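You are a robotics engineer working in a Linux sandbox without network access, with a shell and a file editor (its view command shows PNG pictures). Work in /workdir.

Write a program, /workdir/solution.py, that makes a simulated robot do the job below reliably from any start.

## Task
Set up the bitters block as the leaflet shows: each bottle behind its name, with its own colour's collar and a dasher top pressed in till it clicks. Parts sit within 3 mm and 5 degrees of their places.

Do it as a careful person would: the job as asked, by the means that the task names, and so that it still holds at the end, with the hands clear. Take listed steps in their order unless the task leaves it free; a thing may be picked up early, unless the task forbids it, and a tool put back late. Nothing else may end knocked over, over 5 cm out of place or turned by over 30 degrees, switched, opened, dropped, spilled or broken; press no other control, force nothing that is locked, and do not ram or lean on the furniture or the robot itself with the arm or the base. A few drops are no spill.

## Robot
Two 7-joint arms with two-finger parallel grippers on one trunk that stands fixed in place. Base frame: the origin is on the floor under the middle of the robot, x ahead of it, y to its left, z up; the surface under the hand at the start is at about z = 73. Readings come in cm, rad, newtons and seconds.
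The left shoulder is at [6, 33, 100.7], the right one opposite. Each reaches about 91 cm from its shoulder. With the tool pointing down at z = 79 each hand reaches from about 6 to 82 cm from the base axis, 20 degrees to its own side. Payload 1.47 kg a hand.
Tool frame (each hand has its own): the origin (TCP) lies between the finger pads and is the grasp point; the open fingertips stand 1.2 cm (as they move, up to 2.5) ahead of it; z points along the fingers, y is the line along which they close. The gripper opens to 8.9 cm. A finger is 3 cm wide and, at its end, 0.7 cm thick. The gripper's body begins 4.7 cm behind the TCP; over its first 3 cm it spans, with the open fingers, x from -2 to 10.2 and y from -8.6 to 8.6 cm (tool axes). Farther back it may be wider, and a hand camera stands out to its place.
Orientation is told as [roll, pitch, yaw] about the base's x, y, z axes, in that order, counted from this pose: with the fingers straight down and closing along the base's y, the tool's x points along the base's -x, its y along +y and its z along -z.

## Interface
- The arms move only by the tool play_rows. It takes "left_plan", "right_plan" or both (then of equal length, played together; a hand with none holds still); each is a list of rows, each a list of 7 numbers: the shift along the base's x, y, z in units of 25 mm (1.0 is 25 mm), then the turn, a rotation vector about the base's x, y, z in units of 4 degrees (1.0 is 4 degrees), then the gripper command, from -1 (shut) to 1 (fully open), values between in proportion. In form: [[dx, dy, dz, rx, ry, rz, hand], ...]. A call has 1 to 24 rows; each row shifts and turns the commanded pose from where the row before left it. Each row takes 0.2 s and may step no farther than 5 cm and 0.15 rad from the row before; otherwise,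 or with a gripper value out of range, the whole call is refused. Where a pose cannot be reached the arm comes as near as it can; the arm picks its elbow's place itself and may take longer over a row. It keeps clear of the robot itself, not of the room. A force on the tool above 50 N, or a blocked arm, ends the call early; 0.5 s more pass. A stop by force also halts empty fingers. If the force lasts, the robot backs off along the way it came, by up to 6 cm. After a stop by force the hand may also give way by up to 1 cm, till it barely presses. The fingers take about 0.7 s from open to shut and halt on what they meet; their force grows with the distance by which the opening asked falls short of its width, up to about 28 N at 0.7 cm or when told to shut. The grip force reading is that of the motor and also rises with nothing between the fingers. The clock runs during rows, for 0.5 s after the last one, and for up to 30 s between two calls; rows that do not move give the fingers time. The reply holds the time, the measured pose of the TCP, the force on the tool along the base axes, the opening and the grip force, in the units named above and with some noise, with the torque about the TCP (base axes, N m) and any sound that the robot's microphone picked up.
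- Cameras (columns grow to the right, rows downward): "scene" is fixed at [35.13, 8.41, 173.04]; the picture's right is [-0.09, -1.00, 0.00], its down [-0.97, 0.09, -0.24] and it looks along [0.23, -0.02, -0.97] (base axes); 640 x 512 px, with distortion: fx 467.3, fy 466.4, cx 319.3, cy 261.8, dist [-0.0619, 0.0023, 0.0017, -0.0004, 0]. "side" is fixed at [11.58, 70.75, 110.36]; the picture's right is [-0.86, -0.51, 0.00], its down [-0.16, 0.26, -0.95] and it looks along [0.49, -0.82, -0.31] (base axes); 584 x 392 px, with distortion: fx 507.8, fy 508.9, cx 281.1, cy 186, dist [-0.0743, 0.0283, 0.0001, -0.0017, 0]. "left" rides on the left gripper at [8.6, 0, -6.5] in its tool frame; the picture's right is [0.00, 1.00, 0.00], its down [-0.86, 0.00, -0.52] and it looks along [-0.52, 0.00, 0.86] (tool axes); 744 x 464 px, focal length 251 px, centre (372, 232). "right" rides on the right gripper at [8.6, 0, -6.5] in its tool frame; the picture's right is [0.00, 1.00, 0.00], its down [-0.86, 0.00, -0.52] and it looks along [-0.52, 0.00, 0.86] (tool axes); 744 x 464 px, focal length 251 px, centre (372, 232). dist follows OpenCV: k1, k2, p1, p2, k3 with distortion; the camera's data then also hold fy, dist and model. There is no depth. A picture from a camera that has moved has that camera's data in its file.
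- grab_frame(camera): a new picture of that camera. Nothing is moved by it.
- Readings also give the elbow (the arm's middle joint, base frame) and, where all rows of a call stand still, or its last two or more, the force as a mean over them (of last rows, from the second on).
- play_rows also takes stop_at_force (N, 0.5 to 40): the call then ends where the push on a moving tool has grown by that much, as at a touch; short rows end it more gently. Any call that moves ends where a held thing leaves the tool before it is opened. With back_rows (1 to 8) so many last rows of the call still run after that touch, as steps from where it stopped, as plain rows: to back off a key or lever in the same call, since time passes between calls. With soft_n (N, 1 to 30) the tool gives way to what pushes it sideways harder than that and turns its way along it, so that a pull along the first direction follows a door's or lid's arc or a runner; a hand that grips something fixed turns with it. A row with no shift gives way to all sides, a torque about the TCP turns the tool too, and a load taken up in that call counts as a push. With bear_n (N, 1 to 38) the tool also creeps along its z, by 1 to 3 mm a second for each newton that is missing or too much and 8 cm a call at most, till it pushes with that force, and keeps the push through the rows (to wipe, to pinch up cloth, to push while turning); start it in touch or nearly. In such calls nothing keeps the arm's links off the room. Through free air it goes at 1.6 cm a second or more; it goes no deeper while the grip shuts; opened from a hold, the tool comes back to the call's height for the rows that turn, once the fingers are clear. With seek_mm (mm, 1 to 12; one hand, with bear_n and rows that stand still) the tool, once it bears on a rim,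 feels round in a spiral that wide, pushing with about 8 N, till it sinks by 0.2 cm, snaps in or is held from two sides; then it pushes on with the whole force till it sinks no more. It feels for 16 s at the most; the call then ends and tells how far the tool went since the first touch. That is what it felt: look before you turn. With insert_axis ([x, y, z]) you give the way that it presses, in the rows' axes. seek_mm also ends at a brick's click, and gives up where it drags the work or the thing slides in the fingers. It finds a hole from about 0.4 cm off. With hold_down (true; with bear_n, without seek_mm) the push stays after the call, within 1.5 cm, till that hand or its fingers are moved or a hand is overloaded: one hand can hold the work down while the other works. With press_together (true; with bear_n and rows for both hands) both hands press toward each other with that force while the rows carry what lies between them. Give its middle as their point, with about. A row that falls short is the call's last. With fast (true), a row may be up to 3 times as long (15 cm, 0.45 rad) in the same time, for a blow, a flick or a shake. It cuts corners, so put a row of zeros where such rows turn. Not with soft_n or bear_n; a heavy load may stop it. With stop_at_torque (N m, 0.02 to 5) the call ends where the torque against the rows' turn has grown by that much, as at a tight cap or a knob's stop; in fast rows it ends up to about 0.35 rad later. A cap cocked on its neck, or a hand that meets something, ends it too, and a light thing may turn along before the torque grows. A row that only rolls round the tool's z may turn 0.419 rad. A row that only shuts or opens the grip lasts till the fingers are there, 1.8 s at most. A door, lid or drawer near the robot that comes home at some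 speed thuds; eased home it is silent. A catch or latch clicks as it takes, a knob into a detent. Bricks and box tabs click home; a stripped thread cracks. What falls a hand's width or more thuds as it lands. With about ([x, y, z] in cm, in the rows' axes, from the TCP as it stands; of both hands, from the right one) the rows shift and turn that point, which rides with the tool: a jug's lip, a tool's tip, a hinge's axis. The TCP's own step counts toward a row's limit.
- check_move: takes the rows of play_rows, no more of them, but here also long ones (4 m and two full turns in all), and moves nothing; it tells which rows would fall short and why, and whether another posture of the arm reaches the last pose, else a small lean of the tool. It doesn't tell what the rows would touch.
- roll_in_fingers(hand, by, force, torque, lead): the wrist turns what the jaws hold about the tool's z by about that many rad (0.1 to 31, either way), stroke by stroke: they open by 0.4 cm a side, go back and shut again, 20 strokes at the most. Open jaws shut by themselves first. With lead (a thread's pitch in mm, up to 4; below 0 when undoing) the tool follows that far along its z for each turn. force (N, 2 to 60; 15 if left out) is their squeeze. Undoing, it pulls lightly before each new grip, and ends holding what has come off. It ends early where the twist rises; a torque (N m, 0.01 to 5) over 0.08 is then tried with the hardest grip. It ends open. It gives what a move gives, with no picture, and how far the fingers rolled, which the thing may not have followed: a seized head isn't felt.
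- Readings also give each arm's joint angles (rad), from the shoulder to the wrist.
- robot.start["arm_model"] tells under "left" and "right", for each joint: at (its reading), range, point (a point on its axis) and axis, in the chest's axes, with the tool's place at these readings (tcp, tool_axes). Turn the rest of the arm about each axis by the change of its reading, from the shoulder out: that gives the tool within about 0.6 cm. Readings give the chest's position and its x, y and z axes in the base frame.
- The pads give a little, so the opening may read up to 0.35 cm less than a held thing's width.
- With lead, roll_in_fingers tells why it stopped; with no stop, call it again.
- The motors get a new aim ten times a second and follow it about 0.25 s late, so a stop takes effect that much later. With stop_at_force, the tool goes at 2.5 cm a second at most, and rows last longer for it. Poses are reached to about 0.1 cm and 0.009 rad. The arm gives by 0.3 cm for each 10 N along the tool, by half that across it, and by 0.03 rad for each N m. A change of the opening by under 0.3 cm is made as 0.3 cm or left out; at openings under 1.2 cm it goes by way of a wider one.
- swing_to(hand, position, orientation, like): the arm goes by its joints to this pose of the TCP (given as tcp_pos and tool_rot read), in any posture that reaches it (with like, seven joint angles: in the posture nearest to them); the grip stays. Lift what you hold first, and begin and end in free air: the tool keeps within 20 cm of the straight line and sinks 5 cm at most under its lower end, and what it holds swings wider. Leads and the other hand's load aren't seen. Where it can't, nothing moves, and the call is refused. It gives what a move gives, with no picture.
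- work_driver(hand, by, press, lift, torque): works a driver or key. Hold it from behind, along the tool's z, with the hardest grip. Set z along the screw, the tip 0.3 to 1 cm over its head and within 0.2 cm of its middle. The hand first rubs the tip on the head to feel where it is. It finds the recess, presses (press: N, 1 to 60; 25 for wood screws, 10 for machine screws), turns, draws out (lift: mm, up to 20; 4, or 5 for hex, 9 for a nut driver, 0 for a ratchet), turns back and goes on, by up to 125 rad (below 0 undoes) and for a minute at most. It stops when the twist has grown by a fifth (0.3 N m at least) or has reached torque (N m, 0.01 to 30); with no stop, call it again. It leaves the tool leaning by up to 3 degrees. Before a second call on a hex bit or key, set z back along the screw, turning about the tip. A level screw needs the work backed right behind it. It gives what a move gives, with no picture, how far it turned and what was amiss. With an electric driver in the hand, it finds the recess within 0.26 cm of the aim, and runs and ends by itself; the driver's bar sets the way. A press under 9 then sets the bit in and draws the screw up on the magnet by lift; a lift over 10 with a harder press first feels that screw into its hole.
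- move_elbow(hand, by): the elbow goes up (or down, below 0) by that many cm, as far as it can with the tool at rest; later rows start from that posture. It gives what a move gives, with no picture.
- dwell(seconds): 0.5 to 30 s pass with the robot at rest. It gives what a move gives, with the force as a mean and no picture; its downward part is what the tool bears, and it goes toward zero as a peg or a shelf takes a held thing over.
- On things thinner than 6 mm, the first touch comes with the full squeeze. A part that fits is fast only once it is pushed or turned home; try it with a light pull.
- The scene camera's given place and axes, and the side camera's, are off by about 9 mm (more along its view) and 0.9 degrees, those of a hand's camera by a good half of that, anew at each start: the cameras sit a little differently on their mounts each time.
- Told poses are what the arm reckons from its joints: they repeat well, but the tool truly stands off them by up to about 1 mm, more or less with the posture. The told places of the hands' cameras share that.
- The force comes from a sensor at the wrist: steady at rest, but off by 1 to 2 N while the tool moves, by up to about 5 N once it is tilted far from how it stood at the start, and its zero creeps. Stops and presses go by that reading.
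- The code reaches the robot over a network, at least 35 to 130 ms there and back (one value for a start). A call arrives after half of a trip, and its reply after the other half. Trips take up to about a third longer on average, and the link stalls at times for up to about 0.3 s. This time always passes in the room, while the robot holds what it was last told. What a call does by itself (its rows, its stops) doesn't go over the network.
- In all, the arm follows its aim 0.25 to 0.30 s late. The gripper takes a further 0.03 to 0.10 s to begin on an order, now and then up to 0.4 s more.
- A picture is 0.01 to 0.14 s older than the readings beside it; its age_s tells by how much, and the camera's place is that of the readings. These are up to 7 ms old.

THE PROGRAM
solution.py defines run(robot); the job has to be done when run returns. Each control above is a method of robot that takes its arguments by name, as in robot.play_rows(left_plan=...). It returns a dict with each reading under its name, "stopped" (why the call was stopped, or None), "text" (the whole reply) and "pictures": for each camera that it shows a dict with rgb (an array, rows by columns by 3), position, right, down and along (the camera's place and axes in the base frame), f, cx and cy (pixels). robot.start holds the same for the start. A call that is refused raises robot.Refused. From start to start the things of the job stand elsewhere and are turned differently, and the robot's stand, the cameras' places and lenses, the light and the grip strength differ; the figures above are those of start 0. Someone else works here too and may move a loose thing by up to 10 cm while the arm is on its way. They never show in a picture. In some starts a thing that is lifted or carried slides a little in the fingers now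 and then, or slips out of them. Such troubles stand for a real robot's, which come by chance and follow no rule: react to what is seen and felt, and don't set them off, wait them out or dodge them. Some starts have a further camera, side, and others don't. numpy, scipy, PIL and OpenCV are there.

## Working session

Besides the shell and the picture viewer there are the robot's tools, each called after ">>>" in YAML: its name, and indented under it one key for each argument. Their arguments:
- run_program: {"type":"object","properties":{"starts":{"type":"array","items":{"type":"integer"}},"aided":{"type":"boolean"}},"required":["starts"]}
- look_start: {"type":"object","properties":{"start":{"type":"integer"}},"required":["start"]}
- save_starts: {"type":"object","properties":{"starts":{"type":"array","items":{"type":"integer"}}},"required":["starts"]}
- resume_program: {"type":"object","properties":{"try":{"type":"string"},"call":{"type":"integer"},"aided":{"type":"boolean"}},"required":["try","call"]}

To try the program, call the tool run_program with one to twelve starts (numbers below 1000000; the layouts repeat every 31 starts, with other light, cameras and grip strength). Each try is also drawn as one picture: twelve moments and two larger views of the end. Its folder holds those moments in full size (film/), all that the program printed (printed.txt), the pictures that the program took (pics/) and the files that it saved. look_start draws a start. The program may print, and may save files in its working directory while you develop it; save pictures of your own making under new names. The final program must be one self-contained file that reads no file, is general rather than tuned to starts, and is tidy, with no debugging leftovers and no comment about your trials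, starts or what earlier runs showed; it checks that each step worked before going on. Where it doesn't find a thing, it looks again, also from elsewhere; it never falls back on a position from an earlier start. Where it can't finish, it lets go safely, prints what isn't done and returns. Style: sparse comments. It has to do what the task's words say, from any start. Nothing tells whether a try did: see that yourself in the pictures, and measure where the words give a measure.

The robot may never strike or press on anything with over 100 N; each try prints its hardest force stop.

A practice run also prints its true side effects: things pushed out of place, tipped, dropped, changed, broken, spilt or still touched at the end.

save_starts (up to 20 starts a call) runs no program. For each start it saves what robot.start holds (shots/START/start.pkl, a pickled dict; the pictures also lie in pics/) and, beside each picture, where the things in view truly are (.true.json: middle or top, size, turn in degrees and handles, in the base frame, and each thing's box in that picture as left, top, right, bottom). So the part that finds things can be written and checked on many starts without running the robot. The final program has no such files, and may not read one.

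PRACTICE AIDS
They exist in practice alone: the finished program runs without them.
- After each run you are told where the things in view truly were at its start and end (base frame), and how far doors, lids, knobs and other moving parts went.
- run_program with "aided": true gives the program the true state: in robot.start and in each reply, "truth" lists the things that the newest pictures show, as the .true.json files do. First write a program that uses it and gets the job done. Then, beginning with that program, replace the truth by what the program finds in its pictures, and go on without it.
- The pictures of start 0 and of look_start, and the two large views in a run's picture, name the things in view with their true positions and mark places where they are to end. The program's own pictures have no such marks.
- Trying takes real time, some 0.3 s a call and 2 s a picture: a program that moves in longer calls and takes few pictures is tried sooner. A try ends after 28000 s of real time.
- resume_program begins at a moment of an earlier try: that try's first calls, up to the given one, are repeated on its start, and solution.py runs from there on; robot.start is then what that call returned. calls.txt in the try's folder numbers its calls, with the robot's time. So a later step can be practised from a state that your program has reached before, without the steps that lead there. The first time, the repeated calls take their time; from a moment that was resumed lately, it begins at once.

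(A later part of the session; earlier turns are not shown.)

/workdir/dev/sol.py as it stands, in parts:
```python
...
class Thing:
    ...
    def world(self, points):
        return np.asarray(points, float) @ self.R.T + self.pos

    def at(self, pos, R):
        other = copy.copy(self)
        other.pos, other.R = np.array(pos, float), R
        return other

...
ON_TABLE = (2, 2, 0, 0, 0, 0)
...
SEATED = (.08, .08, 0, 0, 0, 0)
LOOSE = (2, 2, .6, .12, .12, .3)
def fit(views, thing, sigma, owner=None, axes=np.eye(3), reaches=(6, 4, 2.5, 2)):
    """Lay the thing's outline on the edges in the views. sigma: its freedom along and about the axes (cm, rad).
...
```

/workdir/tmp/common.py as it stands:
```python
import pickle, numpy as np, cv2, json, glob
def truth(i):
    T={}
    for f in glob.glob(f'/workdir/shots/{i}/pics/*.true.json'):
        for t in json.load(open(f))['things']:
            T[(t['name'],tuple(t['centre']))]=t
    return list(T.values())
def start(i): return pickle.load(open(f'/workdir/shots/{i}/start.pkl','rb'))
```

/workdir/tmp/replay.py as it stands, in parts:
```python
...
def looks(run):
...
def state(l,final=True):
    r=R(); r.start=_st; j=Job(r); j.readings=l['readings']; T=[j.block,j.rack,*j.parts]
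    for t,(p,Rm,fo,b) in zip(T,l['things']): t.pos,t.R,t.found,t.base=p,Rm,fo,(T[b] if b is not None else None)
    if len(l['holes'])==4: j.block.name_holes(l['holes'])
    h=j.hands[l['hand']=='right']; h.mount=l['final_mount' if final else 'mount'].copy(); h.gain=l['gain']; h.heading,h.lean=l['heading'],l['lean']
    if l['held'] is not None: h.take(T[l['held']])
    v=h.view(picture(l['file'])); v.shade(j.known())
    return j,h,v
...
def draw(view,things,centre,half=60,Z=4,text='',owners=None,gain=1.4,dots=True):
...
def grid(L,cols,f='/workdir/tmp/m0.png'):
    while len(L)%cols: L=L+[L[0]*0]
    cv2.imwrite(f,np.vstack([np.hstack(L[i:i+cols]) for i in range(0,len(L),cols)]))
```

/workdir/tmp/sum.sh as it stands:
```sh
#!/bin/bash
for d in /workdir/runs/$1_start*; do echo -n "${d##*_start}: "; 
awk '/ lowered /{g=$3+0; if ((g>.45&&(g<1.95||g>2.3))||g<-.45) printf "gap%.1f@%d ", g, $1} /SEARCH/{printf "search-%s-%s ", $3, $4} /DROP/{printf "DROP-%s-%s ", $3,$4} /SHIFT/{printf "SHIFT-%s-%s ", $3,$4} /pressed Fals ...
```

>>> run_program:
  starts: [100,101,102,103,104,105,106,107,108,109,110,111]

```text
start 100: the program ran to its end; ended at 622 s after 336 calls; force stops 0; side effects: none; picture: runs/018_start100/film.png
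truly, at the start (base frame, cm): bitters block middle [64.3, -5.2, 75.0], turned -66.0 degrees; red dasher bottle middle [57.3, -27.2, 78.7], turned -80.0 degrees; red collar middle [44.0, -4.6, 73.6], turned -81.0 degrees; orange dasher bottle middle [69.6, 20.5, 78.7], turned -60.0 degrees; orange collar middle [38.2, 5.7, 73.6], turned -24.0 degrees; green dasher bottle middle [61.5, 20.5, 78.7], turned -14.0 degrees; green collar middle [50.7, 4.7, 73.6], turned -86.0 degrees; blue dasher bottle middle [72.2, -29.9, 78.7], turned -39.0 degrees; blue collar middle [45.3, 9.6, 73.6], turned -126.0 degrees; dasher top middle [49.7, -12.2, 75.7], turned -91.0 degrees; dasher top middle [49.6, -17.0, 75.7], turned -91.0 degrees; dasher top middle [49.5, -21.8, 75.7], turned -91.0 degrees; dasher top middle [49.5, -26.6, 75.7], turned -91.0 degrees; dasher drying rack middle [49.6, -19.4, 74.0], turned -91.0 degrees; tree arm middle [51.7, -43.4, 73.8], turned -88.0 degrees; tree arm middle [60.1, -43.3, 73.8], turned -93.0 degrees
truly, at the end (base frame, cm): bitters block middle [64.3, -5.2, 75.0], turned -66.0 degrees; red dasher bottle middle [59.7, 4.9, 80.1], turned 16.0 degrees; red collar middle [59.7, 4.8, 83.6], turned 1.0 degrees; orange dasher bottle middle [62.7, -1.8, 80.1], turned -95.0 degrees; orange collar middle [62.7, -1.7, 83.6], turned 31.0 degrees; green dasher bottle middle [65.8, -8.5, 80.1], turned -69.0 degrees; green collar middle [65.8, -8.5, 83.6], turned -128.0 degrees; blue dasher bottle middle [68.9, -15.3, 80.1], turned -23.0 degrees; blue collar middle [68.9, -15.3, 83.6], turned 137.0 degrees; dasher top middle [59.7, 4.9, 86.5], turned -63.0 degrees; dasher top middle [62.7, -1.8, 86.5], turned -34.0 degrees; dasher top middle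 [65.8, -8.5, 86.5], turned -25.0 degrees; dasher top middle [68.9, -15.3, 86.5], turned -121.0 degrees; tree arm middle [51.7, -43.4, 73.8], turned -88.0 degrees; tree arm middle [60.1, -43.3, 73.8], turned -93.0 degrees; tree arm middle [51.4, -59.2, 73.8], turned -91.0 degrees
Trouble: the red top did not go in.
Trouble: the red top did not go in.
Trouble: the red top did not go in.
The bitters block is set up.

start 101: the program ran to its end; ended at 583 s after 312 calls; force stops 0; side effects: none; picture: runs/018_start101/film.png
truly, at the start (base frame, cm): bitters block middle [71.5, -5.7, 75.0], turned -69.0 degrees; red dasher bottle middle [63.8, -30.6, 78.7], turned 131.0 degrees; red collar middle [50.6, 4.7, 73.6], turned -108.0 degrees; orange dasher bottle middle [74.8, 20.2, 78.7], turned -33.0 degrees; orange collar middle [54.5, 18.4, 73.6], turned -141.0 degrees; green dasher bottle middle [62.9, 15.3, 78.7], turned -45.0 degrees; green collar middle [51.6, -0.8, 73.6], turned -72.0 degrees; blue dasher bottle middle [75.8, -30.6, 78.7], turned 11.0 degrees; blue collar middle [48.9, 10.3, 73.6], turned -92.0 degrees; dasher top middle [52.1, -9.7, 75.7], turned -116.0 degrees; dasher top middle [50.0, -14.0, 75.7], turned -116.0 degrees; dasher top middle [47.9, -18.3, 75.7], turned -116.0 degrees; dasher top middle [45.7, -22.6, 75.7], turned -116.0 degrees; dasher drying rack middle [48.9, -16.2, 74.0], turned -116.0 degrees; tree arm middle [56.7, -43.3, 73.8], turned -88.0 degrees; tree arm middle [65.1, -43.3, 73.8], turned -93.0 degrees
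truly, at the end (base frame, cm): bitters block middle [71.5, -5.7, 75.0], turned -69.0 degrees; red dasher bottle middle [67.7, 4.8, 80.1], turned 111.0 degrees; red collar middle [67.7, 4.8, 83.6], turned -168.0 degrees; orange dasher bottle middle [70.2, -2.2, 80.1], turned -52.0 degrees; orange collar middle [70.2, -2.1, 83.6], turned 168.0 degrees; green dasher bottle middle [72.8, -9.1, 80.1], turned -59.0 degrees; green collar middle [72.8, -9.1, 83.6], turned -146.0 degrees; blue dasher bottle middle [75.5, -16.1, 80.1], turned 25.0 degrees; blue collar middle [75.5, -16.0, 83.6], turned -175.0 degrees; dasher top middle [67.7, 4.8, 86.5], turned 180.0 degrees; dasher top middle [70.2, -2.2, 86.5], turned 22.0 degrees; dasher top middle [72.8, -9.1, 86.5], turned 164.0 degrees; dasher top middle [75.5, -16.1, 86.5], turned -177.0 degrees; tree arm middle [56.7, -43.3, 73.8], turned -88.0 degrees; tree arm middle [65.1, -43.3, 73.8], turned -93.0 degrees; tree arm middle [56.4, -59.2, 73.8], turned -91.0 degrees
Trouble: the orange top is no longer where it was.
Trouble: the orange top did not go in.
The bitters block is set up.

start 102: the program ran to its end; ended at 462 s after 273 calls; force stops 0; side effects: none; picture: runs/018_start102/film.png
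truly, at the start (base frame, cm): bitters block middle [66.2, -1.9, 75.0], turned -96.0 degrees; red dasher bottle middle [50.8, -18.1, 78.7], turned -66.0 degrees; red collar middle [56.5, 10.1, 73.6], turned 170.0 degrees; orange dasher bottle middle [72.7, 22.4, 78.7], turned -55.0 degrees; orange collar middle [40.8, 19.8, 73.6], turned -100.0 degrees; green dasher bottle middle [64.2, 20.3, 78.7], turned -64.0 degrees; green collar middle [56.9, -8.2, 73.6], turned -99.0 degrees; blue dasher bottle middle [68.4, -27.2, 78.7], turned -38.0 degrees; blue collar middle [47.6, 15.9, 73.6], turned 136.0 degrees; dasher top middle [39.5, 7.4, 75.7], turned -75.0 degrees; dasher top middle [40.7, 2.7, 75.7], turned -75.0 degrees; dasher top middle [41.9, -1.9, 75.7], turned -75.0 degrees; dasher top middle [43.1, -6.6, 75.7], turned -75.0 degrees; tree arm middle [60.1, -38.3, 73.8], turned -93.0 degrees; tree arm middle [51.7, -38.4, 73.8], turned -88.0 degrees; tree arm middle [69.2, -38.3, 73.8], turned -89.0 degrees
truly, at the end (base frame, cm): bitters block middle [66.2, -1.9, 75.0], turned -96.0 degrees; red dasher bottle middle [67.4, 9.1, 80.1], turned 9.0 degrees; red collar middle [67.4, 9.1, 83.6], turned -131.0 degrees; orange dasher bottle middle [66.5, 1.8, 80.1], turned -86.0 degrees; orange collar middle [66.5, 1.9, 83.6], turned -180.0 degrees; green dasher bottle middle [65.8, -5.6, 80.1], turned -49.0 degrees; green collar middle [65.8, -5.5, 83.6], turned -9.0 degrees; blue dasher bottle middle [65.0, -13.0, 80.1], turned 37.0 degrees; blue collar middle [65.1, -13.1, 83.6], turned -177.0 degrees; dasher top middle [67.4, 9.1, 86.5], turned -152.0 degrees; dasher top middle [66.5, 1.8, 86.5], turned -151.0 degrees; dasher top middle [65.8, -5.6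, 86.5], turned -149.0 degrees; dasher top middle [65.0, -13.0, 86.5], turned -19.0 degrees; tree arm middle [51.7, -38.4, 73.8], turned -88.0 degrees; tree arm middle [60.1, -38.3, 73.8], turned -93.0 degrees; tree arm middle [51.4, -54.2, 73.8], turned -91.0 degrees
The bitters block is set up.

start 103: the program ran to its end; ended at 492 s after 283 calls; force stops 0; side effects: none; picture: runs/018_start103/film.png
truly, at the start (base frame, cm): bitters block middle [72.7, -1.3, 75.0], turned -86.0 degrees; red dasher bottle middle [61.9, -14.7, 78.7], turned -98.0 degrees; red collar middle [63.9, 15.7, 73.6], turned -74.0 degrees; orange dasher bottle middle [75.0, 25.5, 78.7], turned -74.0 degrees; orange collar middle [51.8, 24.1, 73.6], turned -93.0 degrees; green dasher bottle middle [61.8, 23.8, 78.7], turned 123.0 degrees; green collar middle [53.2, 7.0, 73.6], turned 164.0 degrees; blue dasher bottle middle [72.0, -26.4, 78.7], turned -50.0 degrees; blue collar middle [47.2, 8.0, 73.6], turned -57.0 degrees; dasher top middle [53.2, -6.0, 75.7], turned -99.0 degrees; dasher top middle [52.4, -10.8, 75.7], turned -99.0 degrees; dasher top middle [51.7, -15.5, 75.7], turned -99.0 degrees; dasher top middle [51.0, -20.3, 75.7], turned -99.0 degrees; dasher drying rack middle [52.1, -13.1, 74.0], turned -99.0 degrees; tree arm middle [56.7, -38.3, 73.8], turned -88.0 degrees; tree arm middle [65.1, -38.3, 73.8], turned -93.0 degrees
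truly, at the end (base frame, cm): bitters block middle [72.7, -1.3, 75.0], turned -86.0 degrees; red dasher bottle middle [72.0, 9.7, 80.1], turned -67.0 degrees; red collar middle [72.0, 9.7, 83.6], turned -57.0 degrees; orange dasher bottle middle [72.5, 2.4, 80.1], turned -105.0 degrees; orange collar middle [72.4, 2.4, 83.6], turned -80.0 degrees; green dasher bottle middle [73.1, -5.0, 80.1], turned 152.0 degrees; green collar middle [73.1, -5.0, 83.6], turned 104.0 degrees; blue dasher bottle middle [73.4, -12.4, 80.1], turned -24.0 degrees; blue collar middle [73.4, -12.4, 83.6], turned -28.0 degrees; dasher top middle [72.0, 9.7, 86.5], turned -8.0 degrees; dasher top middle [72.5, 2.4, 86.5], turned -41.0 degrees; dasher top middle [73.1, -5.0, 86.5], turned -39.0 degrees; dasher top middle [73.4, -12.4, 86.5], turned -42.0 degrees; tree arm middle [56.7, -38.3, 73.8], turned -88.0 degrees; tree arm middle [56.4, -54.2, 73.8], turned -91.0 degrees; tree arm middle [65.1, -38.3, 73.8], turned -93.0 degrees
The bitters block is set up.

start 104: the program ran to its end; ended at 641 s after 338 calls; force stops 0; side effects: none; picture: runs/018_start104/film.png
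truly, at the start (base frame, cm): bitters block middle [63.3, -3.2, 75.0], turned -90.0 degrees; red dasher bottle middle [58.9, -24.0, 78.7], turned -86.0 degrees; red collar middle [46.0, 8.8, 73.6], turned -96.0 degrees; orange dasher bottle middle [73.0, 21.0, 78.7], turned -77.0 degrees; orange collar middle [49.1, 24.2, 73.6], turned -68.0 degrees; green dasher bottle middle [63.6, 23.3, 78.7], turned -44.0 degrees; green collar middle [55.4, 6.7, 73.6], turned -88.0 degrees; blue dasher bottle middle [66.3, -27.8, 78.7], turned -15.0 degrees; blue collar middle [57.0, 16.3, 73.6], turned -114.0 degrees; dasher top middle [50.7, -7.1, 75.7], turned -109.0 degrees; dasher top middle [49.1, -11.7, 75.7], turned -109.0 degrees; dasher top middle [47.5, -16.2, 75.7], turned -109.0 degrees; dasher top middle [46.0, -20.7, 75.7], turned -109.0 degrees; dasher drying rack middle [48.3, -13.9, 74.0], turned -109.0 degrees; tree arm middle [51.7, -38.4, 73.8], turned -88.0 degrees; tree arm middle [60.1, -38.3, 73.8], turned -93.0 degrees
truly, at the end (base frame, cm): bitters block middle [63.3, -3.2, 75.0], turned -90.0 degrees; red dasher bottle middle [63.4, 8.0, 80.1], turned -25.0 degrees; red collar middle [63.3, 8.0, 83.6], turned -170.0 degrees; orange dasher bottle middle [63.4, 0.6, 80.1], turned -62.0 degrees; orange collar middle [63.4, 0.6, 83.6], turned -157.0 degrees; green dasher bottle middle [63.4, -6.9, 80.1], turned -29.0 degrees; green collar middle [63.4, -6.9, 83.6], turned -90.0 degrees; blue dasher bottle middle [63.3, -14.3, 80.1], turned 0.0 degrees; blue collar middle [63.3, -14.3, 83.6], turned -53.0 degrees; dasher top middle [63.4, 8.0, 86.5], turned -168.0 degrees; dasher top middle [52.3, -4.1, 74.7], turned -2.0 degrees; dasher top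 middle [63.4, -6.9, 86.5], turned -47.0 degrees; dasher top middle [63.3, -14.3, 86.5], turned -49.0 degrees; tree arm middle [51.7, -38.4, 73.8], turned -88.0 degrees; tree arm middle [60.1, -38.3, 73.8], turned -93.0 degrees; tree arm middle [51.4, -54.2, 73.8], turned -91.0 degrees
Trouble: the orange collar did not go in.
Trouble: the orange collar did not go in.
Trouble: the orange collar did not go in.
Trouble: the orange top did not go in.
Trouble: the orange top is no longer where it was.
Trouble: the orange top is out of reach.
Trouble: the orange top is out of reach.
Giving up: a step is left unfinished.
Not done: orange top.

start 105: the program ran to its end; ended at 487 s after 273 calls; force stops 0; side effects: none; picture: runs/018_start105/film.png
truly, at the start (base frame, cm): bitters block middle [65.7, 10.5, 75.0], turned -104.0 degrees; red dasher bottle middle [52.8, -15.9, 78.7], turned -75.0 degrees; red collar middle [47.5, 20.1, 73.6], turned -109.0 degrees; orange dasher bottle middle [68.6, 34.4, 78.7], turned -49.0 degrees; orange collar middle [38.5, 28.6, 73.6], turned -112.0 degrees; green dasher bottle middle [59.5, 35.1, 78.7], turned -31.0 degrees; green collar middle [53.6, 15.9, 73.6], turned 133.0 degrees; blue dasher bottle middle [64.9, -11.2, 78.7], turned -114.0 degrees; blue collar middle [51.1, 31.8, 73.6], turned -109.0 degrees; dasher top middle [49.3, 5.7, 75.7], turned -103.0 degrees; dasher top middle [48.2, 1.0, 75.7], turned -103.0 degrees; dasher top middle [47.1, -3.6, 75.7], turned -103.0 degrees; dasher top middle [46.0, -8.3, 75.7], turned -103.0 degrees; dasher drying rack middle [47.7, -1.3, 74.0], turned -103.0 degrees; tree arm middle [51.7, -28.4, 73.8], turned -88.0 degrees; tree arm middle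 [60.1, -28.3, 73.8], turned -93.0 degrees
truly, at the end (base frame, cm): bitters block middle [65.7, 10.5, 75.0], turned -104.0 degrees; red dasher bottle middle [68.5, 21.3, 80.1], turned -1.0 degrees; red collar middle [68.5, 21.2, 83.6], turned -5.0 degrees; orange dasher bottle middle [66.7, 14.1, 80.1], turned -124.0 degrees; orange collar middle [66.7, 14.0, 83.6], turned 142.0 degrees; green dasher bottle middle [64.8, 6.9, 80.1], turned -73.0 degrees; green collar middle [64.8, 6.9, 83.6], turned 34.0 degrees; blue dasher bottle middle [63.0, -0.3, 80.1], turned -103.0 degrees; blue collar middle [63.0, -0.3, 83.6], turned 162.0 degrees; dasher top middle [68.5, 21.3, 86.5], turned -13.0 degrees; dasher top middle [66.7, 14.1, 86.5], turned -44.0 degrees; dasher top middle [64.8, 6.9, 86.5], turned -33.0 degrees; dasher top middle [63.0, -0.3, 86.5], turned -31.0 degrees; tree arm middle [51.4, -44.2, 73.8], turned -91.0 degrees; tree arm middle [60.6, -44.1, 73.8], turned -87.0 degrees; tree arm middle [51.7, -28.4, 73.8], turned -88.0 degrees
The bitters block is set up.

start 106: the program ran to its end; ended at 461 s after 261 calls; force stops 0; side effects: none; picture: runs/018_start106/film.png
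truly, at the start (base frame, cm): bitters block middle [68.1, -9.7, 75.0], turned -105.0 degrees; red dasher bottle middle [63.0, -31.0, 78.7], turned -88.0 degrees; red collar middle [56.1, 0.4, 73.6], turned -94.0 degrees; orange dasher bottle middle [75.6, 15.9, 78.7], turned -53.0 degrees; orange collar middle [48.1, 2.5, 73.6], turned 140.0 degrees; green dasher bottle middle [64.9, 15.2, 78.7], turned -11.0 degrees; green collar middle [53.1, -19.8, 73.6], turned -78.0 degrees; blue dasher bottle middle [71.6, -34.3, 78.7], turned -169.0 degrees; blue collar middle [53.3, 10.0, 73.6], turned -110.0 degrees; dasher top middle [45.7, -7.4, 75.7], turned -83.0 degrees; dasher top middle [46.3, -12.2, 75.7], turned -83.0 degrees; dasher top middle [46.9, -17.0, 75.7], turned -83.0 degrees; dasher top middle [47.5, -21.7, 75.7], turned -83.0 degrees; dasher drying rack middle [46.6, -14.6, 74.0], turned -83.0 degrees; tree arm middle [56.7, -48.3, 73.8], turned -88.0 degrees; tree arm middle [65.1, -48.3, 73.8], turned -93.0 degrees
truly, at the end (base frame, cm): bitters block middle [68.1, -9.7, 75.0], turned -105.0 degrees; red dasher bottle middle [71.1, 1.0, 80.1], turned 3.0 degrees; red collar middle [71.0, 1.1, 83.6], turned -153.0 degrees; orange dasher bottle middle [69.1, -6.1, 80.1], turned -113.0 degrees; orange collar middle [69.1, -6.0, 83.6], turned -176.0 degrees; green dasher bottle middle [67.1, -13.2, 80.1], turned 15.0 degrees; green collar middle [67.2, -13.2, 83.6], turned -104.0 degrees; blue dasher bottle middle [65.3, -20.3, 80.1], turned -95.0 degrees; blue collar middle [65.3, -20.3, 83.6], turned -154.0 degrees; dasher top middle [71.1, 1.0, 86.5], turned -143.0 degrees; dasher top middle [69.1, -6.1, 86.5], turned -142.0 degrees; dasher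 top middle [67.1, -13.2, 86.5], turned -138.0 degrees; dasher top middle [65.3, -20.3, 86.5], turned -7.0 degrees; tree arm middle [56.7, -48.3, 73.8], turned -88.0 degrees; tree arm middle [65.1, -48.3, 73.8], turned -93.0 degrees; tree arm middle [56.4, -64.2, 73.8], turned -91.0 degrees
The bitters block is set up.

start 107: the program ran to its end; ended at 579 s after 317 calls; force stops 0; side effects: none; picture: runs/018_start107/film.png
truly, at the start (base frame, cm): bitters block middle [66.9, 4.8, 75.0], turned -79.0 degrees; red dasher bottle middle [62.8, -16.8, 78.7], turned 91.0 degrees; red collar middle [49.9, 14.0, 73.6], turned -175.0 degrees; orange dasher bottle middle [71.7, 26.0, 78.7], turned -78.0 degrees; orange collar middle [52.0, 30.9, 73.6], turned 21.0 degrees; green dasher bottle middle [60.9, 30.7, 78.7], turned -53.0 degrees; green collar middle [55.5, 15.9, 73.6], turned -76.0 degrees; blue dasher bottle middle [72.3, -17.8, 78.7], turned -50.0 degrees; blue collar middle [49.8, 21.8, 73.6], turned -101.0 degrees; dasher top middle [47.7, 5.8, 75.7], turned -96.0 degrees; dasher top middle [47.2, 1.1, 75.7], turned -96.0 degrees; dasher top middle [46.7, -3.7, 75.7], turned -96.0 degrees; dasher top middle [46.2, -8.5, 75.7], turned -96.0 degrees; dasher drying rack middle [46.9, -1.3, 74.0], turned -96.0 degrees; tree arm middle [56.7, -33.3, 73.8], turned -88.0 degrees; tree arm middle [65.1, -33.3, 73.8], turned -93.0 degrees
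truly, at the end (base frame, cm): bitters block middle [66.9, 4.8, 75.0], turned -79.0 degrees; red dasher bottle middle [64.8, 15.7, 80.1], turned 76.0 degrees; red collar middle [64.8, 15.7, 83.6], turned -131.0 degrees; orange dasher bottle middle [66.2, 8.5, 80.1], turned -91.0 degrees; orange collar middle [66.3, 8.5, 83.6], turned 80.0 degrees; green dasher bottle middle [67.7, 1.2, 80.1], turned -34.0 degrees; green collar middle [67.7, 1.2, 83.6], turned -148.0 degrees; blue dasher bottle middle [69.2, -6.1, 80.1], turned -18.0 degrees; blue collar middle [69.2, -6.1, 83.6], turned -83.0 degrees; dasher top middle [64.8, 15.7, 86.5], turned -147.0 degrees; dasher top middle [66.2, 8.5, 86.5], turned -172.0 degrees; dasher top middle [67.7, 1.2, 86.5], turned -157.0 degrees; dasher top middle [69.2, -6.1, 86.5], turned -16.0 degrees; tree arm middle [56.4, -49.2, 73.8], turned -91.0 degrees; tree arm middle [56.7, -33.3, 73.8], turned -88.0 degrees; tree arm middle [65.6, -49.1, 73.8], turned -87.0 degrees
Trouble: the green top is no longer where it was.
The bitters block is set up.

start 108: the program ran to its end; ended at 468 s after 279 calls; force stops 0; side effects: none; picture: runs/018_start108/film.png
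truly, at the start (base frame, cm): bitters block middle [64.9, -0.4, 75.0], turned -96.0 degrees; red dasher bottle middle [59.7, -21.8, 78.7], turned 98.0 degrees; red collar middle [52.3, 9.7, 73.6], turned -59.0 degrees; orange dasher bottle middle [76.7, 23.3, 78.7], turned -84.0 degrees; orange collar middle [45.6, 21.6, 73.6], turned -114.0 degrees; green dasher bottle middle [67.8, 23.4, 78.7], turned -76.0 degrees; green collar middle [47.6, 2.1, 73.6], turned -150.0 degrees; blue dasher bottle middle [67.7, -22.2, 78.7], turned 35.0 degrees; blue collar middle [43.4, 11.4, 73.6], turned -72.0 degrees; dasher top middle [45.3, -5.0, 75.7], turned -92.0 degrees; dasher top middle [45.1, -9.8, 75.7], turned -92.0 degrees; dasher top middle [45.0, -14.6, 75.7], turned -92.0 degrees; dasher top middle [44.8, -19.4, 75.7], turned -92.0 degrees; dasher drying rack middle [45.1, -12.2, 74.0], turned -92.0 degrees; tree arm middle [51.7, -38.4, 73.8], turned -88.0 degrees; tree arm middle [60.1, -38.3, 73.8], turned -93.0 degrees
truly, at the end (base frame, cm): bitters block middle [64.9, -0.4, 75.0], turned -96.0 degrees; red dasher bottle middle [66.2, 10.7, 80.1], turned 83.0 degrees; red collar middle [66.3, 10.7, 83.6], turned -102.0 degrees; orange dasher bottle middle [65.4, 3.3, 80.1], turned -84.0 degrees; orange collar middle [65.3, 3.3, 83.6], turned -99.0 degrees; green dasher bottle middle [64.4, -4.1, 80.1], turned -63.0 degrees; green collar middle [64.5, -4.0, 83.6], turned -92.0 degrees; blue dasher bottle middle [63.7, -11.5, 80.1], turned 35.0 degrees; blue collar middle [63.8, -11.5, 83.6], turned -135.0 degrees; dasher top middle [66.2, 10.7, 86.5], turned -145.0 degrees; dasher top middle [65.4, 3.3, 86.5], turned -152.0 degrees; dasher top middle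 [64.4, -4.1, 86.5], turned -156.0 degrees; dasher top middle [63.7, -11.5, 86.5], turned -123.0 degrees; tree arm middle [51.7, -38.4, 73.8], turned -88.0 degrees; tree arm middle [60.1, -38.3, 73.8], turned -93.0 degrees; tree arm middle [51.4, -54.2, 73.8], turned -91.0 degrees
The bitters block is set up.

start 109: the program ran to its end; ended at 643 s after 338 calls; force stops 0; side effects: none; picture: runs/018_start109/film.png
truly, at the start (base frame, cm): bitters block middle [62.8, -7.2, 75.0], turned -81.0 degrees; red dasher bottle middle [60.7, -32.0, 78.7], turned -98.0 degrees; red collar middle [46.2, 3.3, 73.6], turned -100.0 degrees; orange dasher bottle middle [66.5, 17.2, 78.7], turned -92.0 degrees; orange collar middle [50.1, 16.2, 73.6], turned -15.0 degrees; green dasher bottle middle [59.1, 15.4, 78.7], turned -10.0 degrees; green collar middle [52.6, 3.7, 73.6], turned -105.0 degrees; blue dasher bottle middle [68.0, -28.5, 78.7], turned -15.0 degrees; blue collar middle [52.4, -1.8, 73.6], turned -88.0 degrees; dasher top middle [49.4, -11.0, 75.7], turned -84.0 degrees; dasher top middle [50.0, -15.8, 75.7], turned -84.0 degrees; dasher top middle [50.5, -20.6, 75.7], turned -84.0 degrees; dasher top middle [51.1, -25.3, 75.7], turned -84.0 degrees; dasher drying rack middle [50.2, -18.2, 74.0], turned -84.0 degrees; tree arm middle [51.7, -43.4, 73.8], turned -88.0 degrees; tree arm middle [60.1, -43.3, 73.8], turned -93.0 degrees
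truly, at the end (base frame, cm): bitters block middle [62.8, -7.2, 75.0], turned -81.0 degrees; red dasher bottle middle [61.0, 3.8, 80.1], turned -91.0 degrees; red collar middle [61.0, 3.8, 83.6], turned -55.0 degrees; orange dasher bottle middle [62.1, -3.5, 80.1], turned -136.0 degrees; orange collar middle [62.2, -3.5, 83.6], turned -61.0 degrees; green dasher bottle middle [63.4, -10.8, 80.1], turned 17.0 degrees; green collar middle [63.4, -10.8, 83.6], turned -152.0 degrees; blue dasher bottle middle [64.7, -18.1, 80.1], turned 0.0 degrees; blue collar middle [64.6, -18.1, 83.6], turned -152.0 degrees; dasher top middle [61.0, 3.8, 86.5], turned -95.0 degrees; dasher top middle [62.1, -3.5, 86.5], turned -153.0 degrees; dasher top middle [63.4, -10.8, 86.5], turned -155.0 degrees; dasher top middle [64.7, -18.1, 86.5], turned -129.0 degrees; tree arm middle [51.7, -43.4, 73.8], turned -88.0 degrees; tree arm middle [60.1, -43.3, 73.8], turned -93.0 degrees; tree arm middle [51.4, -59.2, 73.8], turned -91.0 degrees
Trouble: the red top did not go in.
Trouble: the red top did not go in.
Trouble: the red top did not go in.
The bitters block is set up.

start 110: the program ran to its end; ended at 444 s after 257 calls; force stops 0; side effects: none; picture: runs/018_start110/film.png
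truly, at the start (base frame, cm): bitters block middle [65.5, -5.8, 75.0], turned -104.0 degrees; red dasher bottle middle [58.2, -26.3, 78.7], turned 178.0 degrees; red collar middle [46.0, 0.3, 73.6], turned -94.0 degrees; orange dasher bottle middle [70.4, 18.5, 78.7], turned -51.0 degrees; orange collar middle [51.3, 6.1, 73.6], turned -77.0 degrees; green dasher bottle middle [56.9, 15.6, 78.7], turned -77.0 degrees; green collar middle [51.8, -6.2, 73.6], turned -23.0 degrees; blue dasher bottle middle [68.3, -28.6, 78.7], turned 155.0 degrees; blue collar middle [38.7, 0.9, 73.6], turned -1.0 degrees; dasher top middle [46.1, -13.4, 75.7], turned -82.0 degrees; dasher top middle [46.8, -18.2, 75.7], turned -82.0 degrees; dasher top middle [47.4, -22.9, 75.7], turned -82.0 degrees; dasher top middle [48.1, -27.7, 75.7], turned -82.0 degrees; dasher drying rack middle [47.1, -20.5, 74.0], turned -82.0 degrees; tree arm middle [51.7, -43.4, 73.8], turned -88.0 degrees; tree arm middle [60.1, -43.3, 73.8], turned -93.0 degrees
truly, at the end (base frame, cm): bitters block middle [65.5, -5.8, 75.0], turned -104.0 degrees; red dasher bottle middle [68.2, 5.0, 80.1], turned -124.0 degrees; red collar middle [68.1, 4.9, 83.6], turned -169.0 degrees; orange dasher bottle middle [66.4, -2.3, 80.1], turned -51.0 degrees; orange collar middle [66.3, -2.3, 83.6], turned -33.0 degrees; green dasher bottle middle [64.7, -9.4, 80.1], turned -121.0 degrees; green collar middle [64.7, -9.4, 83.6], turned 55.0 degrees; blue dasher bottle middle [63.0, -16.6, 80.1], turned 170.0 degrees; blue collar middle [63.0, -16.7, 83.6], turned -1.0 degrees; dasher top middle [68.2, 5.0, 86.5], turned -142.0 degrees; dasher top middle [66.4, -2.3, 86.5], turned -22.0 degrees; dasher top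 middle [64.7, -9.4, 86.5], turned -36.0 degrees; dasher top middle [63.0, -16.6, 86.5], turned 21.0 degrees; tree arm middle [51.7, -43.4, 73.8], turned -88.0 degrees; tree arm middle [60.1, -43.3, 73.8], turned -93.0 degrees; tree arm middle [51.4, -59.2, 73.8], turned -91.0 degrees
The bitters block is set up.

start 111: the program ran to its end; ended at 582 s after 320 calls; force stops 0; side effects: none; picture: runs/018_start111/film.png
truly, at the start (base frame, cm): bitters block middle [68.1, 3.4, 75.0], turned -84.0 degrees; red dasher bottle middle [61.7, -19.2, 78.7], turned 99.0 degrees; red collar middle [47.6, 5.8, 73.6], turned -14.0 degrees; orange dasher bottle middle [78.1, 28.2, 78.7], turned -97.0 degrees; orange collar middle [57.2, 27.0, 73.6], turned -73.0 degrees; green dasher bottle middle [64.6, 26.9, 78.7], turned -75.0 degrees; green collar middle [53.1, 11.9, 73.6], turned -111.0 degrees; blue dasher bottle middle [69.3, -19.3, 78.7], turned -15.0 degrees; blue collar middle [47.3, 16.4, 73.6], turned -72.0 degrees; dasher top middle [56.4, -1.5, 74.4], turned -34.0 degrees; dasher top middle [52.0, -8.9, 75.7], turned -122.0 degrees; dasher top middle [49.5, -13.0, 75.7], turned -122.0 degrees; dasher top middle [47.0, -17.1, 75.7], turned -122.0 degrees; dasher drying rack middle [50.8, -11.0, 74.0], turned -122.0 degrees; tree arm middle [56.7, -33.3, 73.8], turned -88.0 degrees
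truly, at the end (base frame, cm): bitters block middle [68.1, 3.4, 75.0], turned -84.0 degrees; red dasher bottle middle [66.9, 14.4, 80.1], turned 174.0 degrees; red collar middle [66.9, 14.5, 83.6], turned 45.0 degrees; orange dasher bottle middle [67.7, 7.1, 80.1], turned -128.0 degrees; orange collar middle [67.7, 7.1, 83.6], turned -150.0 degrees; green dasher bottle middle [68.6, -0.3, 80.1], turned -135.0 degrees; green collar middle [68.6, -0.3, 83.6], turned -51.0 degrees; blue dasher bottle middle [69.3, -7.6, 80.1], turned 10.0 degrees; blue collar middle [69.4, -7.6, 83.6], turned -58.0 degrees; dasher top middle [69.3, -7.6, 86.5], turned -97.0 degrees; dasher top middle [66.9, 14.4, 86.5], turned -154.0 degrees; dasher top middle [67.7, 7.1, 86.5], turned -47.0 degrees; dasher top middle [68.6, -0.3, 86.5], turned -63.0 degrees; tree arm middle [56.4, -49.2, 73.8], turned -91.0 degrees; tree arm middle [56.7, -33.3, 73.8], turned -88.0 degrees; tree arm middle [65.6, -49.1, 73.8], turned -87.0 degrees
Trouble: the blue top is no longer where it was.
The bitters block is set up.
```

```bash
cd /workdir && tmp/sum.sh 018; for s in 100 109; do echo "=== $s"; awk '/PLAN red top/{on=1} on{print} /pressed True/{if(on) exit}' runs/018_start$s/log.txt | grep -v -E "sight (bitters|dasher|.*collar|rack|block|(green|blue|orange))| way z" | sed -E 's/ j \[[^]]*\]//' | cut -c1-175 | head -48; done
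```

```text
100: pickF gap1.1@319 gap1.1@322 gap1.1@341 gap1.2@351 gap1.3@354 gap1.3@373 gap0.9@385 gap0.9@388 gap-0.5@408 search-red-top gap1.3@446 gap1.3@449 gap1.3@468 620.9
101: pickF gap0.6@353 search-orange-top gap1.1@389 gap1.1@393 gap1.0@412 gap1.6@423 gap1.6@427 gap0.8@434 gap0.7@445 search-orange-top 579.6
102: 458.8
103: 488.3
104: gap2.4@120 gap2.3@123 search-orange-bottle gap2.7@251 gap2.6@254 gap3.1@281 gap3.1@285 gap3.1@303 gap3.5@312 gap3.5@316 gap0.8@331 search-orange-collar gap2.7@390 gap1.5@490 gap1.4@493 gap0.7@512 gap1.3@523 gap1.3@527 gap0.6@536 search-orange-top 640.0
105: gap2.4@124 gap2.8@258 gap2.3@262 search-green-collar 485.4
106: 457.4
107: pickF pickF search-green-top 574.7
108: gap2.4@178 463.6
109: gap2.6@96 pickF pickF gap1.2@328 gap1.3@332 gap1.2@351 gap1.2@360 gap1.2@364 gap1.2@382 gap1.3@394 gap1.3@398 gap1.2@416 gap1.1@426 gap1.4@576 gap1.4@580 search-blue-top 640.1
110: 440.9
111: search-blue-top gap2.3@134 search-blue-top gap1.5@539 gap1.3@543 gap0.6@553 search-blue-top 577.9
=== 100
 293.1 PLAN red top to red bottle tilt 0: 0.5 right w 2.48 heading 90 slant 20 (1.1s)
 293.1   #163 play r 18  [ 49.81 -12.12  90.77] F [ 0.  -0.1 -0.1] w 3.67 
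 298.6   look k=42
 298.6  sight red top 0.23 [ 49.74 -12.29  73.6 ] rack q ([0.62, 0.53], 2)  (0.0s)
 298.6   #165 play r 4  [ 49.81 -12.28  81.39] F [ 0.2 -0.1  0. ] w 3.67 
 300.1   look k=43
 300.1  sight red top 0.15 [ 49.71 -13.16  72.84] rack q ([0.57, 0.44], 2)  (0.1s)
 300.1   #167 play r 4  [ 49.81 -12.27  90.38] F [-0.1 -0.1 -0.5] w 3.67 
 301.7  picked False  (11.8s)
 301.7 PLAN red top to red bottle tilt 0: 0.4 right w 2.48 heading 75 slant 20 (1.2s)
 301.7   #168 play r 5  [ 50.   -12.26  90.75] F [ 0.1 -0.2 -0.4] w 3.67 
 304.5   look k=44
 304.5  sight red top 0.31 [ 49.53 -13.08  72.84] rack q ([0.71, 0.61], 2)  (0.0s)
 304.5   #170 play r 5  [ 49.75 -12.01  80.55] F [0.1 0.2 0.1] w 3.67 
 306.2   look k=45
 306.2  sight red top 0.25 [ 49.62 -12.56  73.44] rack q ([0.67, 0.55], 2)  (0.0s)
 306.2   #172 play r 1  [ 49.7  -12.25  80.56] F [-0.1  0.   0. ] w 3.67 
 307.1   #173 play r 6 {'stop_at_force': 4} [ 49.71 -12.23  77.9 ] F [ 0.  -0.4 -0.2] w 3.67 
 309.0   #174 play r 1  [ 49.72 -12.23  77.9 ] F [ 0.  -0.2 -0.4] w 2.48 
 310.0  picked True [-0.86 -0.02  4.39] (12.3s)
 310.0   #175 play r 20  [57.    3.15 93.6 ] F [ 0.3 -0.2 -0.5] w 2.48 
 315.5   look k=46
 315.5  in hand [-0.87 -0.02  4.46] axis [ 0.18  0.02 -0.98] q ([0.72, 0.72, 0.7, 0.7], 15)  (0.2s)
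 315.5  sight red bottle 0.45 [59.86  4.83 74.4 ] block q ([0.7], 1)  (0.0s)
 315.5   #177 play r 4  [59.9   4.85 91.24] F [ 0.3  0.  -0.2] w 2.48 
 317.2   #178 play r 10 {'stop_at_force': 6} [59.94  4.89 90.07] F [-0.2 -0.3  0.4] w 2.48 {'stopped': 'row 8 (right hand): touch'}
 319.3  lowered 1.13 [0.06 0.07 1.13] heading 30 lean 11 (5.8s)
 319.3   #179 play r 8 {'bear_n': 8, 'insert_axis': [-0.0, -0.0, -1.0]} [59.99  4.91 90.07] F [-0.9 -1.1  8. ] w 2.48 
 321.5   #180 play r 7 {'stop_at_force': 6} [59.96  4.93 90.08] F [-0.1 -0.4  0.6] w 2.48 {'stopped': 'row 4 (right hand): touch'}
 322.8  lowered 1.14 [0.1  0.14 1.14] heading 30 lean 11 (3.2s)
 322.8   #181 play r 8 {'bear_n': 8, 'insert_axis': [-0.0, -0.0, -1.0], 'seek_mm': 4} [59.99  4.86 90.08] F [-0.9 -0.6  7.1] w 2.48 {'the right tool went since the first touch
 340.0   #182 play r 7 {'stop_at_force': 6} [60.03  4.86 90.07] F [-0.2 -0.5  0.1] w 2.48 {'stopped': 'row 4 (right hand): touch'}
 341.3  lowered 1.13 [0.14 0.07 1.13] heading 30 lean 11 (5.0s)
 341.3 TROUBLE attempt the red top did not go in
 341.3   #183 play r 4  [59.88  4.75 93.59] F [-0.3 -0.1 -0.3] w 2.48 
 342.7   #184 play r 10  [59.06  1.57 93.63] F [ 0.1  0.1 -0.2] w 2.48 
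 346.2   look k=47
 346.2  in hand [-0.85 -0.02  4.34] axis [ 0.18  0.02 -0.98] q ([0.78, 0.77, 0.77, 0.75], 15)  (0.2s)
 346.2  sight red bottle 0.31 [59.83  4.79 74.4 ] block q ([0.56], 1)  (0.0s)
 346.2   #186 play r 4  [59.79  4.86 91.22] F [-0.2 -0.2 -0.4] w 2.48 
 348.1   #187 play r 1  [59.92  4.82 91.2 ] F [-0.1  0.  -0.4] w 2.48 
 348.9   #188 play r 11 {'stop_at_force': 6} [59.97  4.9  90.07] F [-0.2 -0.3  0.2] w 2.48 {'stopped': 'row 8 (right hand): touch'}
 351.0  lowered 1.25 [0.1  0.06 1.25] heading 75 lean 10 (5.1s)
 351.0   #189 play r 8 {'bear_n': 8, 'insert_axis': [-0.0, -0.0, -1.0]} [60.02  4.89 90.07] F [-1.1 -0.7  8. ] w 2.48 
 353.2   #190 play r 7 {'stop_at_force': 6} [60.03  4.85 90.1 ] F [-0.3 -0.3  0.8] w 2.48 {'stopped': 'row 4 (right hand): touch'}
 354.6  lowered 1.28 [0.18 0.06 1.28] heading 75 lean 11 (4.5s)
 354.6   #191 play r 8 {'bear_n': 8, 'insert_axis': [-0.0, -0.0, -1.0], 'seek_mm': 4} [60.05  4.91 90.07] F [-0.6 -0.7  7.8] w 2.48 {'the right tool went since the first touch
 371.9   #192 play r 7 {'stop_at_force': 6} [60.19  5.02 90.09] F [-0.3 -0.3  0.7] w 2.48 {'stopped': 'row 4 (right hand): touch'}
=== 109
 308.6 PLAN red top to red bottle tilt 0: 0.3 left w 2.48 heading -90 slant 20 (1.1s)
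 308.6   #171 play l 10  [ 49.54 -11.02  90.79] F [ 0.5  0.  -0.3] w 3.72 
 312.5   #172 swin l 0  [ 49.52 -11.04  90.84] F [ 0.5 -0.1 -0.4] w 3.72 
 314.4   look k=45
 314.4  sight red top 0.43 [ 49.48 -11.07  73.6 ] rack q ([0.73, 0.62], 2)  (0.0s)
 314.4   #174 play l 4  [ 49.5  -11.08  81.44] F [ 0.5 -0.2  0.3] w 3.72 
 316.0   look k=46
 316.0  sight red top 0.36 [ 49.49 -11.05  73.6 ] rack q ([0.69, 0.66], 2)  (0.0s)
 316.0   #176 play l 7 {'stop_at_force': 4} [ 49.45 -11.13  77.92] F [0.6 0.  0.3] w 3.72 
 318.2   #177 play l 1  [ 49.45 -11.13  77.96] F [0.1 0.1 1.1] w 2.48 
 319.3  picked True [-1.56  0.01  4.07] (15.6s)
 319.3   #178 play l 20  [58.25  6.35 93.44] F [ 0.3  0.  -0.5] w 2.48 
 324.9   look k=47
 324.9  in hand [-1.62  0.01  4.22] axis [ 0.34 -0.   -0.94] q ([0.68, 0.68, 0.67, 0.67], 15)  (0.2s)
 324.9  sight red bottle 0.18 [61.03  3.58 74.4 ] block q ([0.43], 1)  (0.0s)
 324.9   #180 play l 4  [61.07  3.59 91.28] F [ 0.5  0.1 -0.5] w 2.48 
 326.6   #181 play l 11 {'stop_at_force': 6} [61.13  3.56 90.17] F [0.1 0.1 0.3] w 2.48 {'stopped': 'row 8 (left hand): touch'}
 328.8  lowered 1.25 [ 0.06 -0.01  1.25] heading -45 lean 21 (4.9s)
 328.8   #182 play l 8 {'bear_n': 8, 'insert_axis': [-0.0, -0.0, -1.0]} [61.18  3.48 90.19] F [-0.9  0.4  7.9] w 2.48 
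 331.0   #183 play l 7 {'stop_at_force': 6} [61.3   3.38 90.18] F [0.3 0.1 0.2] w 2.48 {'stopped': 'row 4 (left hand): touch'}
 332.4  lowered 1.26 [ 0.27 -0.19  1.26] heading -45 lean 21 (5.1s)
 332.4   #184 play l 8 {'bear_n': 8, 'insert_axis': [-0.0, -0.0, -1.0], 'seek_mm': 4} [61.3   3.34 90.2 ] F [0.2 1.4 8.5] w 2.48 {'the left tool went since the first touch': '
 349.6   #185 play l 7 {'stop_at_force': 6} [61.46  3.3  90.17] F [ 0.3  0.1 -0.2] w 2.48 {'stopped': 'row 4 (left hand): touch'}
 351.1  lowered 1.25 [ 0.51 -0.29  1.25] heading -45 lean 22 (5.0s)
 351.1 TROUBLE attempt the red top did not go in
 351.1   #186 play l 4  [61.51  3.26 93.76] F [ 0.3  0.  -0.5] w 2.48 
 352.6   #187 play l 13  [57.42  2.66 93.58] F [ 0.   0.6 -0.3] w 2.48 
 356.6   look k=48
 356.6  in hand [-1.62  0.01  4.23] axis [ 0.34 -0.   -0.94] q ([0.78, 0.77, 0.77, 0.76], 15)  (0.2s)
 356.6  sight red bottle 0.34 [61.03  3.67 74.4 ] block q ([0.59], 1)  (0.0s)
 356.6   #189 play l 4  [61.13  3.71 91.33] F [ 0.4  0.1 -0.5] w 2.48 
 358.5   #190 play l 11 {'stop_at_force': 6} [61.15  3.65 90.16] F [-0.2 -0.1  0.1] w 2.48 {'stopped': 'row 7 (left hand): touch'}
 360.5  lowered 1.23 [ 0.02 -0.07  1.23] heading 15 lean 20 (4.8s)
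 360.5   #191 play l 8 {'bear_n': 8, 'insert_axis': [-0.0, -0.0, -1.0]} [61.24  3.63 90.15] F [-0.6  1.1  7.2] w 2.48 
 362.8   #192 play l 7 {'stop_at_force': 6} [61.41  3.56 90.15] F [ 0.2  0.8 -0.3] w 2.48 {'stopped': 'row 4 (left hand): touch'}
 364.1  lowered 1.22 [ 0.34 -0.19  1.22] heading 15 lean 20 (4.5s)
 364.1   #193 play l 8 {'bear_n': 8, 'insert_axis': [-0.0, -0.0, -1.0], 'seek_mm': 4} [61.53  3.43 90.18] F [-0.3  2.   7.4] w 2.48 {'the left tool went since the first touch'
 381.4   #194 play l 7 {'stop_at_force': 6} [61.64  3.4  90.14] F [ 0.2  0.5 -0.6] w 2.48 {'stopped': 'row 3 (left hand): touch'}
 382.6  lowered 1.21 [ 0.62 -0.35  1.21] heading 15 lean 21 (4.4s)
 382.6 TROUBLE attempt the red top did not go in
 382.6   #195 play l 4  [61.61  3.43 93.7 ] F [ 0.4  0.4 -0.4] w 2.48 
 384.1   #196 play l 21  [61.17  7.37 93.63] F [0.5 0.1 0.1] w 2.48 
 389.7   look k=49
 389.7  in hand [-1.63  0.01  4.26] axis [ 0.34 -0.   -0.94] q ([0.65, 0.64, 0.64, 0.64], 15)  (0.2s)
 389.7  sight red bottle 0.26 [60.98  3.49 74.4 ] block q ([0.51], 1)  (0.0s)
 389.7   #198 play l 4  [60.89  3.38 91.31] F [0.6 0.  0.1] w 2.48 
 391.6   #199 play l 1  [60.96  3.44 91.36] F [ 0.6  0.  -0.1] w 2.48 
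 392.4   #200 play l 11 {'stop_at_force': 6} [61.03  3.39 90.24] F [0.6 0.2 0.4] w 2.48 {'stopped': 'row 7 (left hand): touch'}
```

```bash
cd /workdir/tmp && grep -h SURVEY ../runs/018_start1*/log.txt | cut -c1-100 | paste - - | head -12; cat > t2.py <<'E'
from replay import *
ims=[]
L=looks('018_start100')
for k in (42,43,44,45):
    j,h,v=state(L[k]); t=j.tops[0]; g=t.at((49.7,-12.25,73.6),np.eye(3))
    f,q=fit([v],g,ON_TABLE,t); f2,q2=fit([v],g,LOOSE,t); print(k,q,f.pos,q2,f2.pos,f2.tilt)
    ims.append(draw(v,[f],f.world([0,0,2.5]),45,3.5,f'100:{k}',[t]))
L=looks('018_start109')
for k in (47,48,49,50):
    j,h,v=state(L[k]); t=j.bottles[0]
    f,q=fit([v],t,SEATED,t); print(k,q,f.pos,t.pos)
    ims.append(draw(v,[f]+([h.held] if h.held else []),f.world([0,0,12.4]),70,2.25,f'109:{k}',[t]+([h.held] if h.held else [])))
grid(ims,4)
E
python t2.py
```

```text
  29.8 SURVEY left [ 0.48  0.06 -0.18] [ 0.02  0.32 -0.  ] (62.9s)	  66.3 SURVEY right [ 0.24  0.41 -0.02] [ 0.48  0.42 -0.  ] (49.9s)
  29.0 SURVEY left [-0.02  0.63  0.86] [-0.64  0.05 -0.1 ] (70.8s)	  65.2 SURVEY right [ 0.57  0.05 -0.11] [ 0.18 -0.27 -0.59] (46.3s)
  32.9 SURVEY left [0.44 0.11 1.59] [-0.01 -0.15  0.74] (61.7s)	  68.8 SURVEY right [-0.24 -0.3   0.76] [-0.42  0.   -0.27] (52.7s)
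  30.6 SURVEY left [-0.18  0.18 -0.42] [0.17 0.21 0.12] (55.4s)	  67.3 SURVEY right [ 0.42  0.41 -0.03] [ 0.22 -0.45  0.06] (59.7s)
  29.6 SURVEY left [ 0.38 -0.22 -0.08] [ 0.2  -0.23 -0.17] (76.3s)	  67.3 SURVEY right [-0.26  0.59  0.36] [-0.26 -0.48  0.02] (48.8s)
  29.9 SURVEY left [ 0.59 -0.26  0.52] [ 0.13 -0.02 -0.33] (79.9s)	  67.2 SURVEY right [-0.26 -0.12 -1.18] [-0.21  0.05  0.25] (51.4s)
  30.3 SURVEY left [ 0.39 -0.07 -0.85] [0.35 0.41 0.4 ] (61.3s)	  67.1 SURVEY right [ 0.62  0.1  -0.13] [ 0.35 -0.16 -0.5 ] (56.3s)
  28.8 SURVEY left [ 0.7   0.12 -0.07] [-0.31  0.13  0.15] (81.5s)	  67.0 SURVEY right [0.11 0.36 1.14] [0.1  0.26 0.05] (48.5s)
  30.1 SURVEY left [-0.21 -0.02 -0.14] [-0.04  0.19 -0.54] (69.2s)	  67.7 SURVEY right [ 0.4  -0.45 -0.04] [-0.03  0.43  0.04] (49.7s)
  31.3 SURVEY left [ 0.18 -0.23 -0.86] [-0.33  0.27  0.38] (69.2s)	  68.8 SURVEY right [ 0.08 -0.12 -0.54] [-0.05  0.43  0.76] (52.4s)
  29.6 SURVEY left [0.68 0.52 0.53] [-0.45  0.75  0.23] (74.9s)	  66.5 SURVEY right [ 0.09 -0.31  0.01] [ 0.12  0.2  -0.83] (48.1s)
  27.8 SURVEY left [-0.03 -0.31 -0.02] [ 0.34  0.09 -0.15] (53.0s)	  65.5 SURVEY right [-0.51 -0.13 -0.57] [ 0.06 -0.2  -0.23] (61.5s)
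42 0.5381869766357783 [ 49.74 -12.29  73.6 ] 0.617730310908309 [ 49.76 -12.5   73.88] 7.624685883569147
43 0.43831431185775765 [ 49.83 -12.2   73.6 ] 0.475088152557958 [ 49.68 -12.7   73.71] 12.284657937700912
44 0.6157769116304689 [ 49.67 -12.35  73.6 ] 0.6969782340115515 [ 49.62 -12.54  73.75] 5.763255954672494
45 0.6814346237853169 [ 49.73 -12.3   73.6 ] 0.6795255447938746 [ 49.8  -12.11  73.81] 1.4986611965088055
47 0.3220618053367644 [60.99  3.63 74.4 ] [60.82  3.71 74.4 ]
48 0.573937979932779 [61.05  3.67 74.4 ] [61.03  3.58 74.4 ]
49 0.476213364353392 [61.    3.51 74.4 ] [61.03  3.67 74.4 ]
50 0.0 [60.98  3.49 74.4 ] [60.98  3.49 74.4 ]
```

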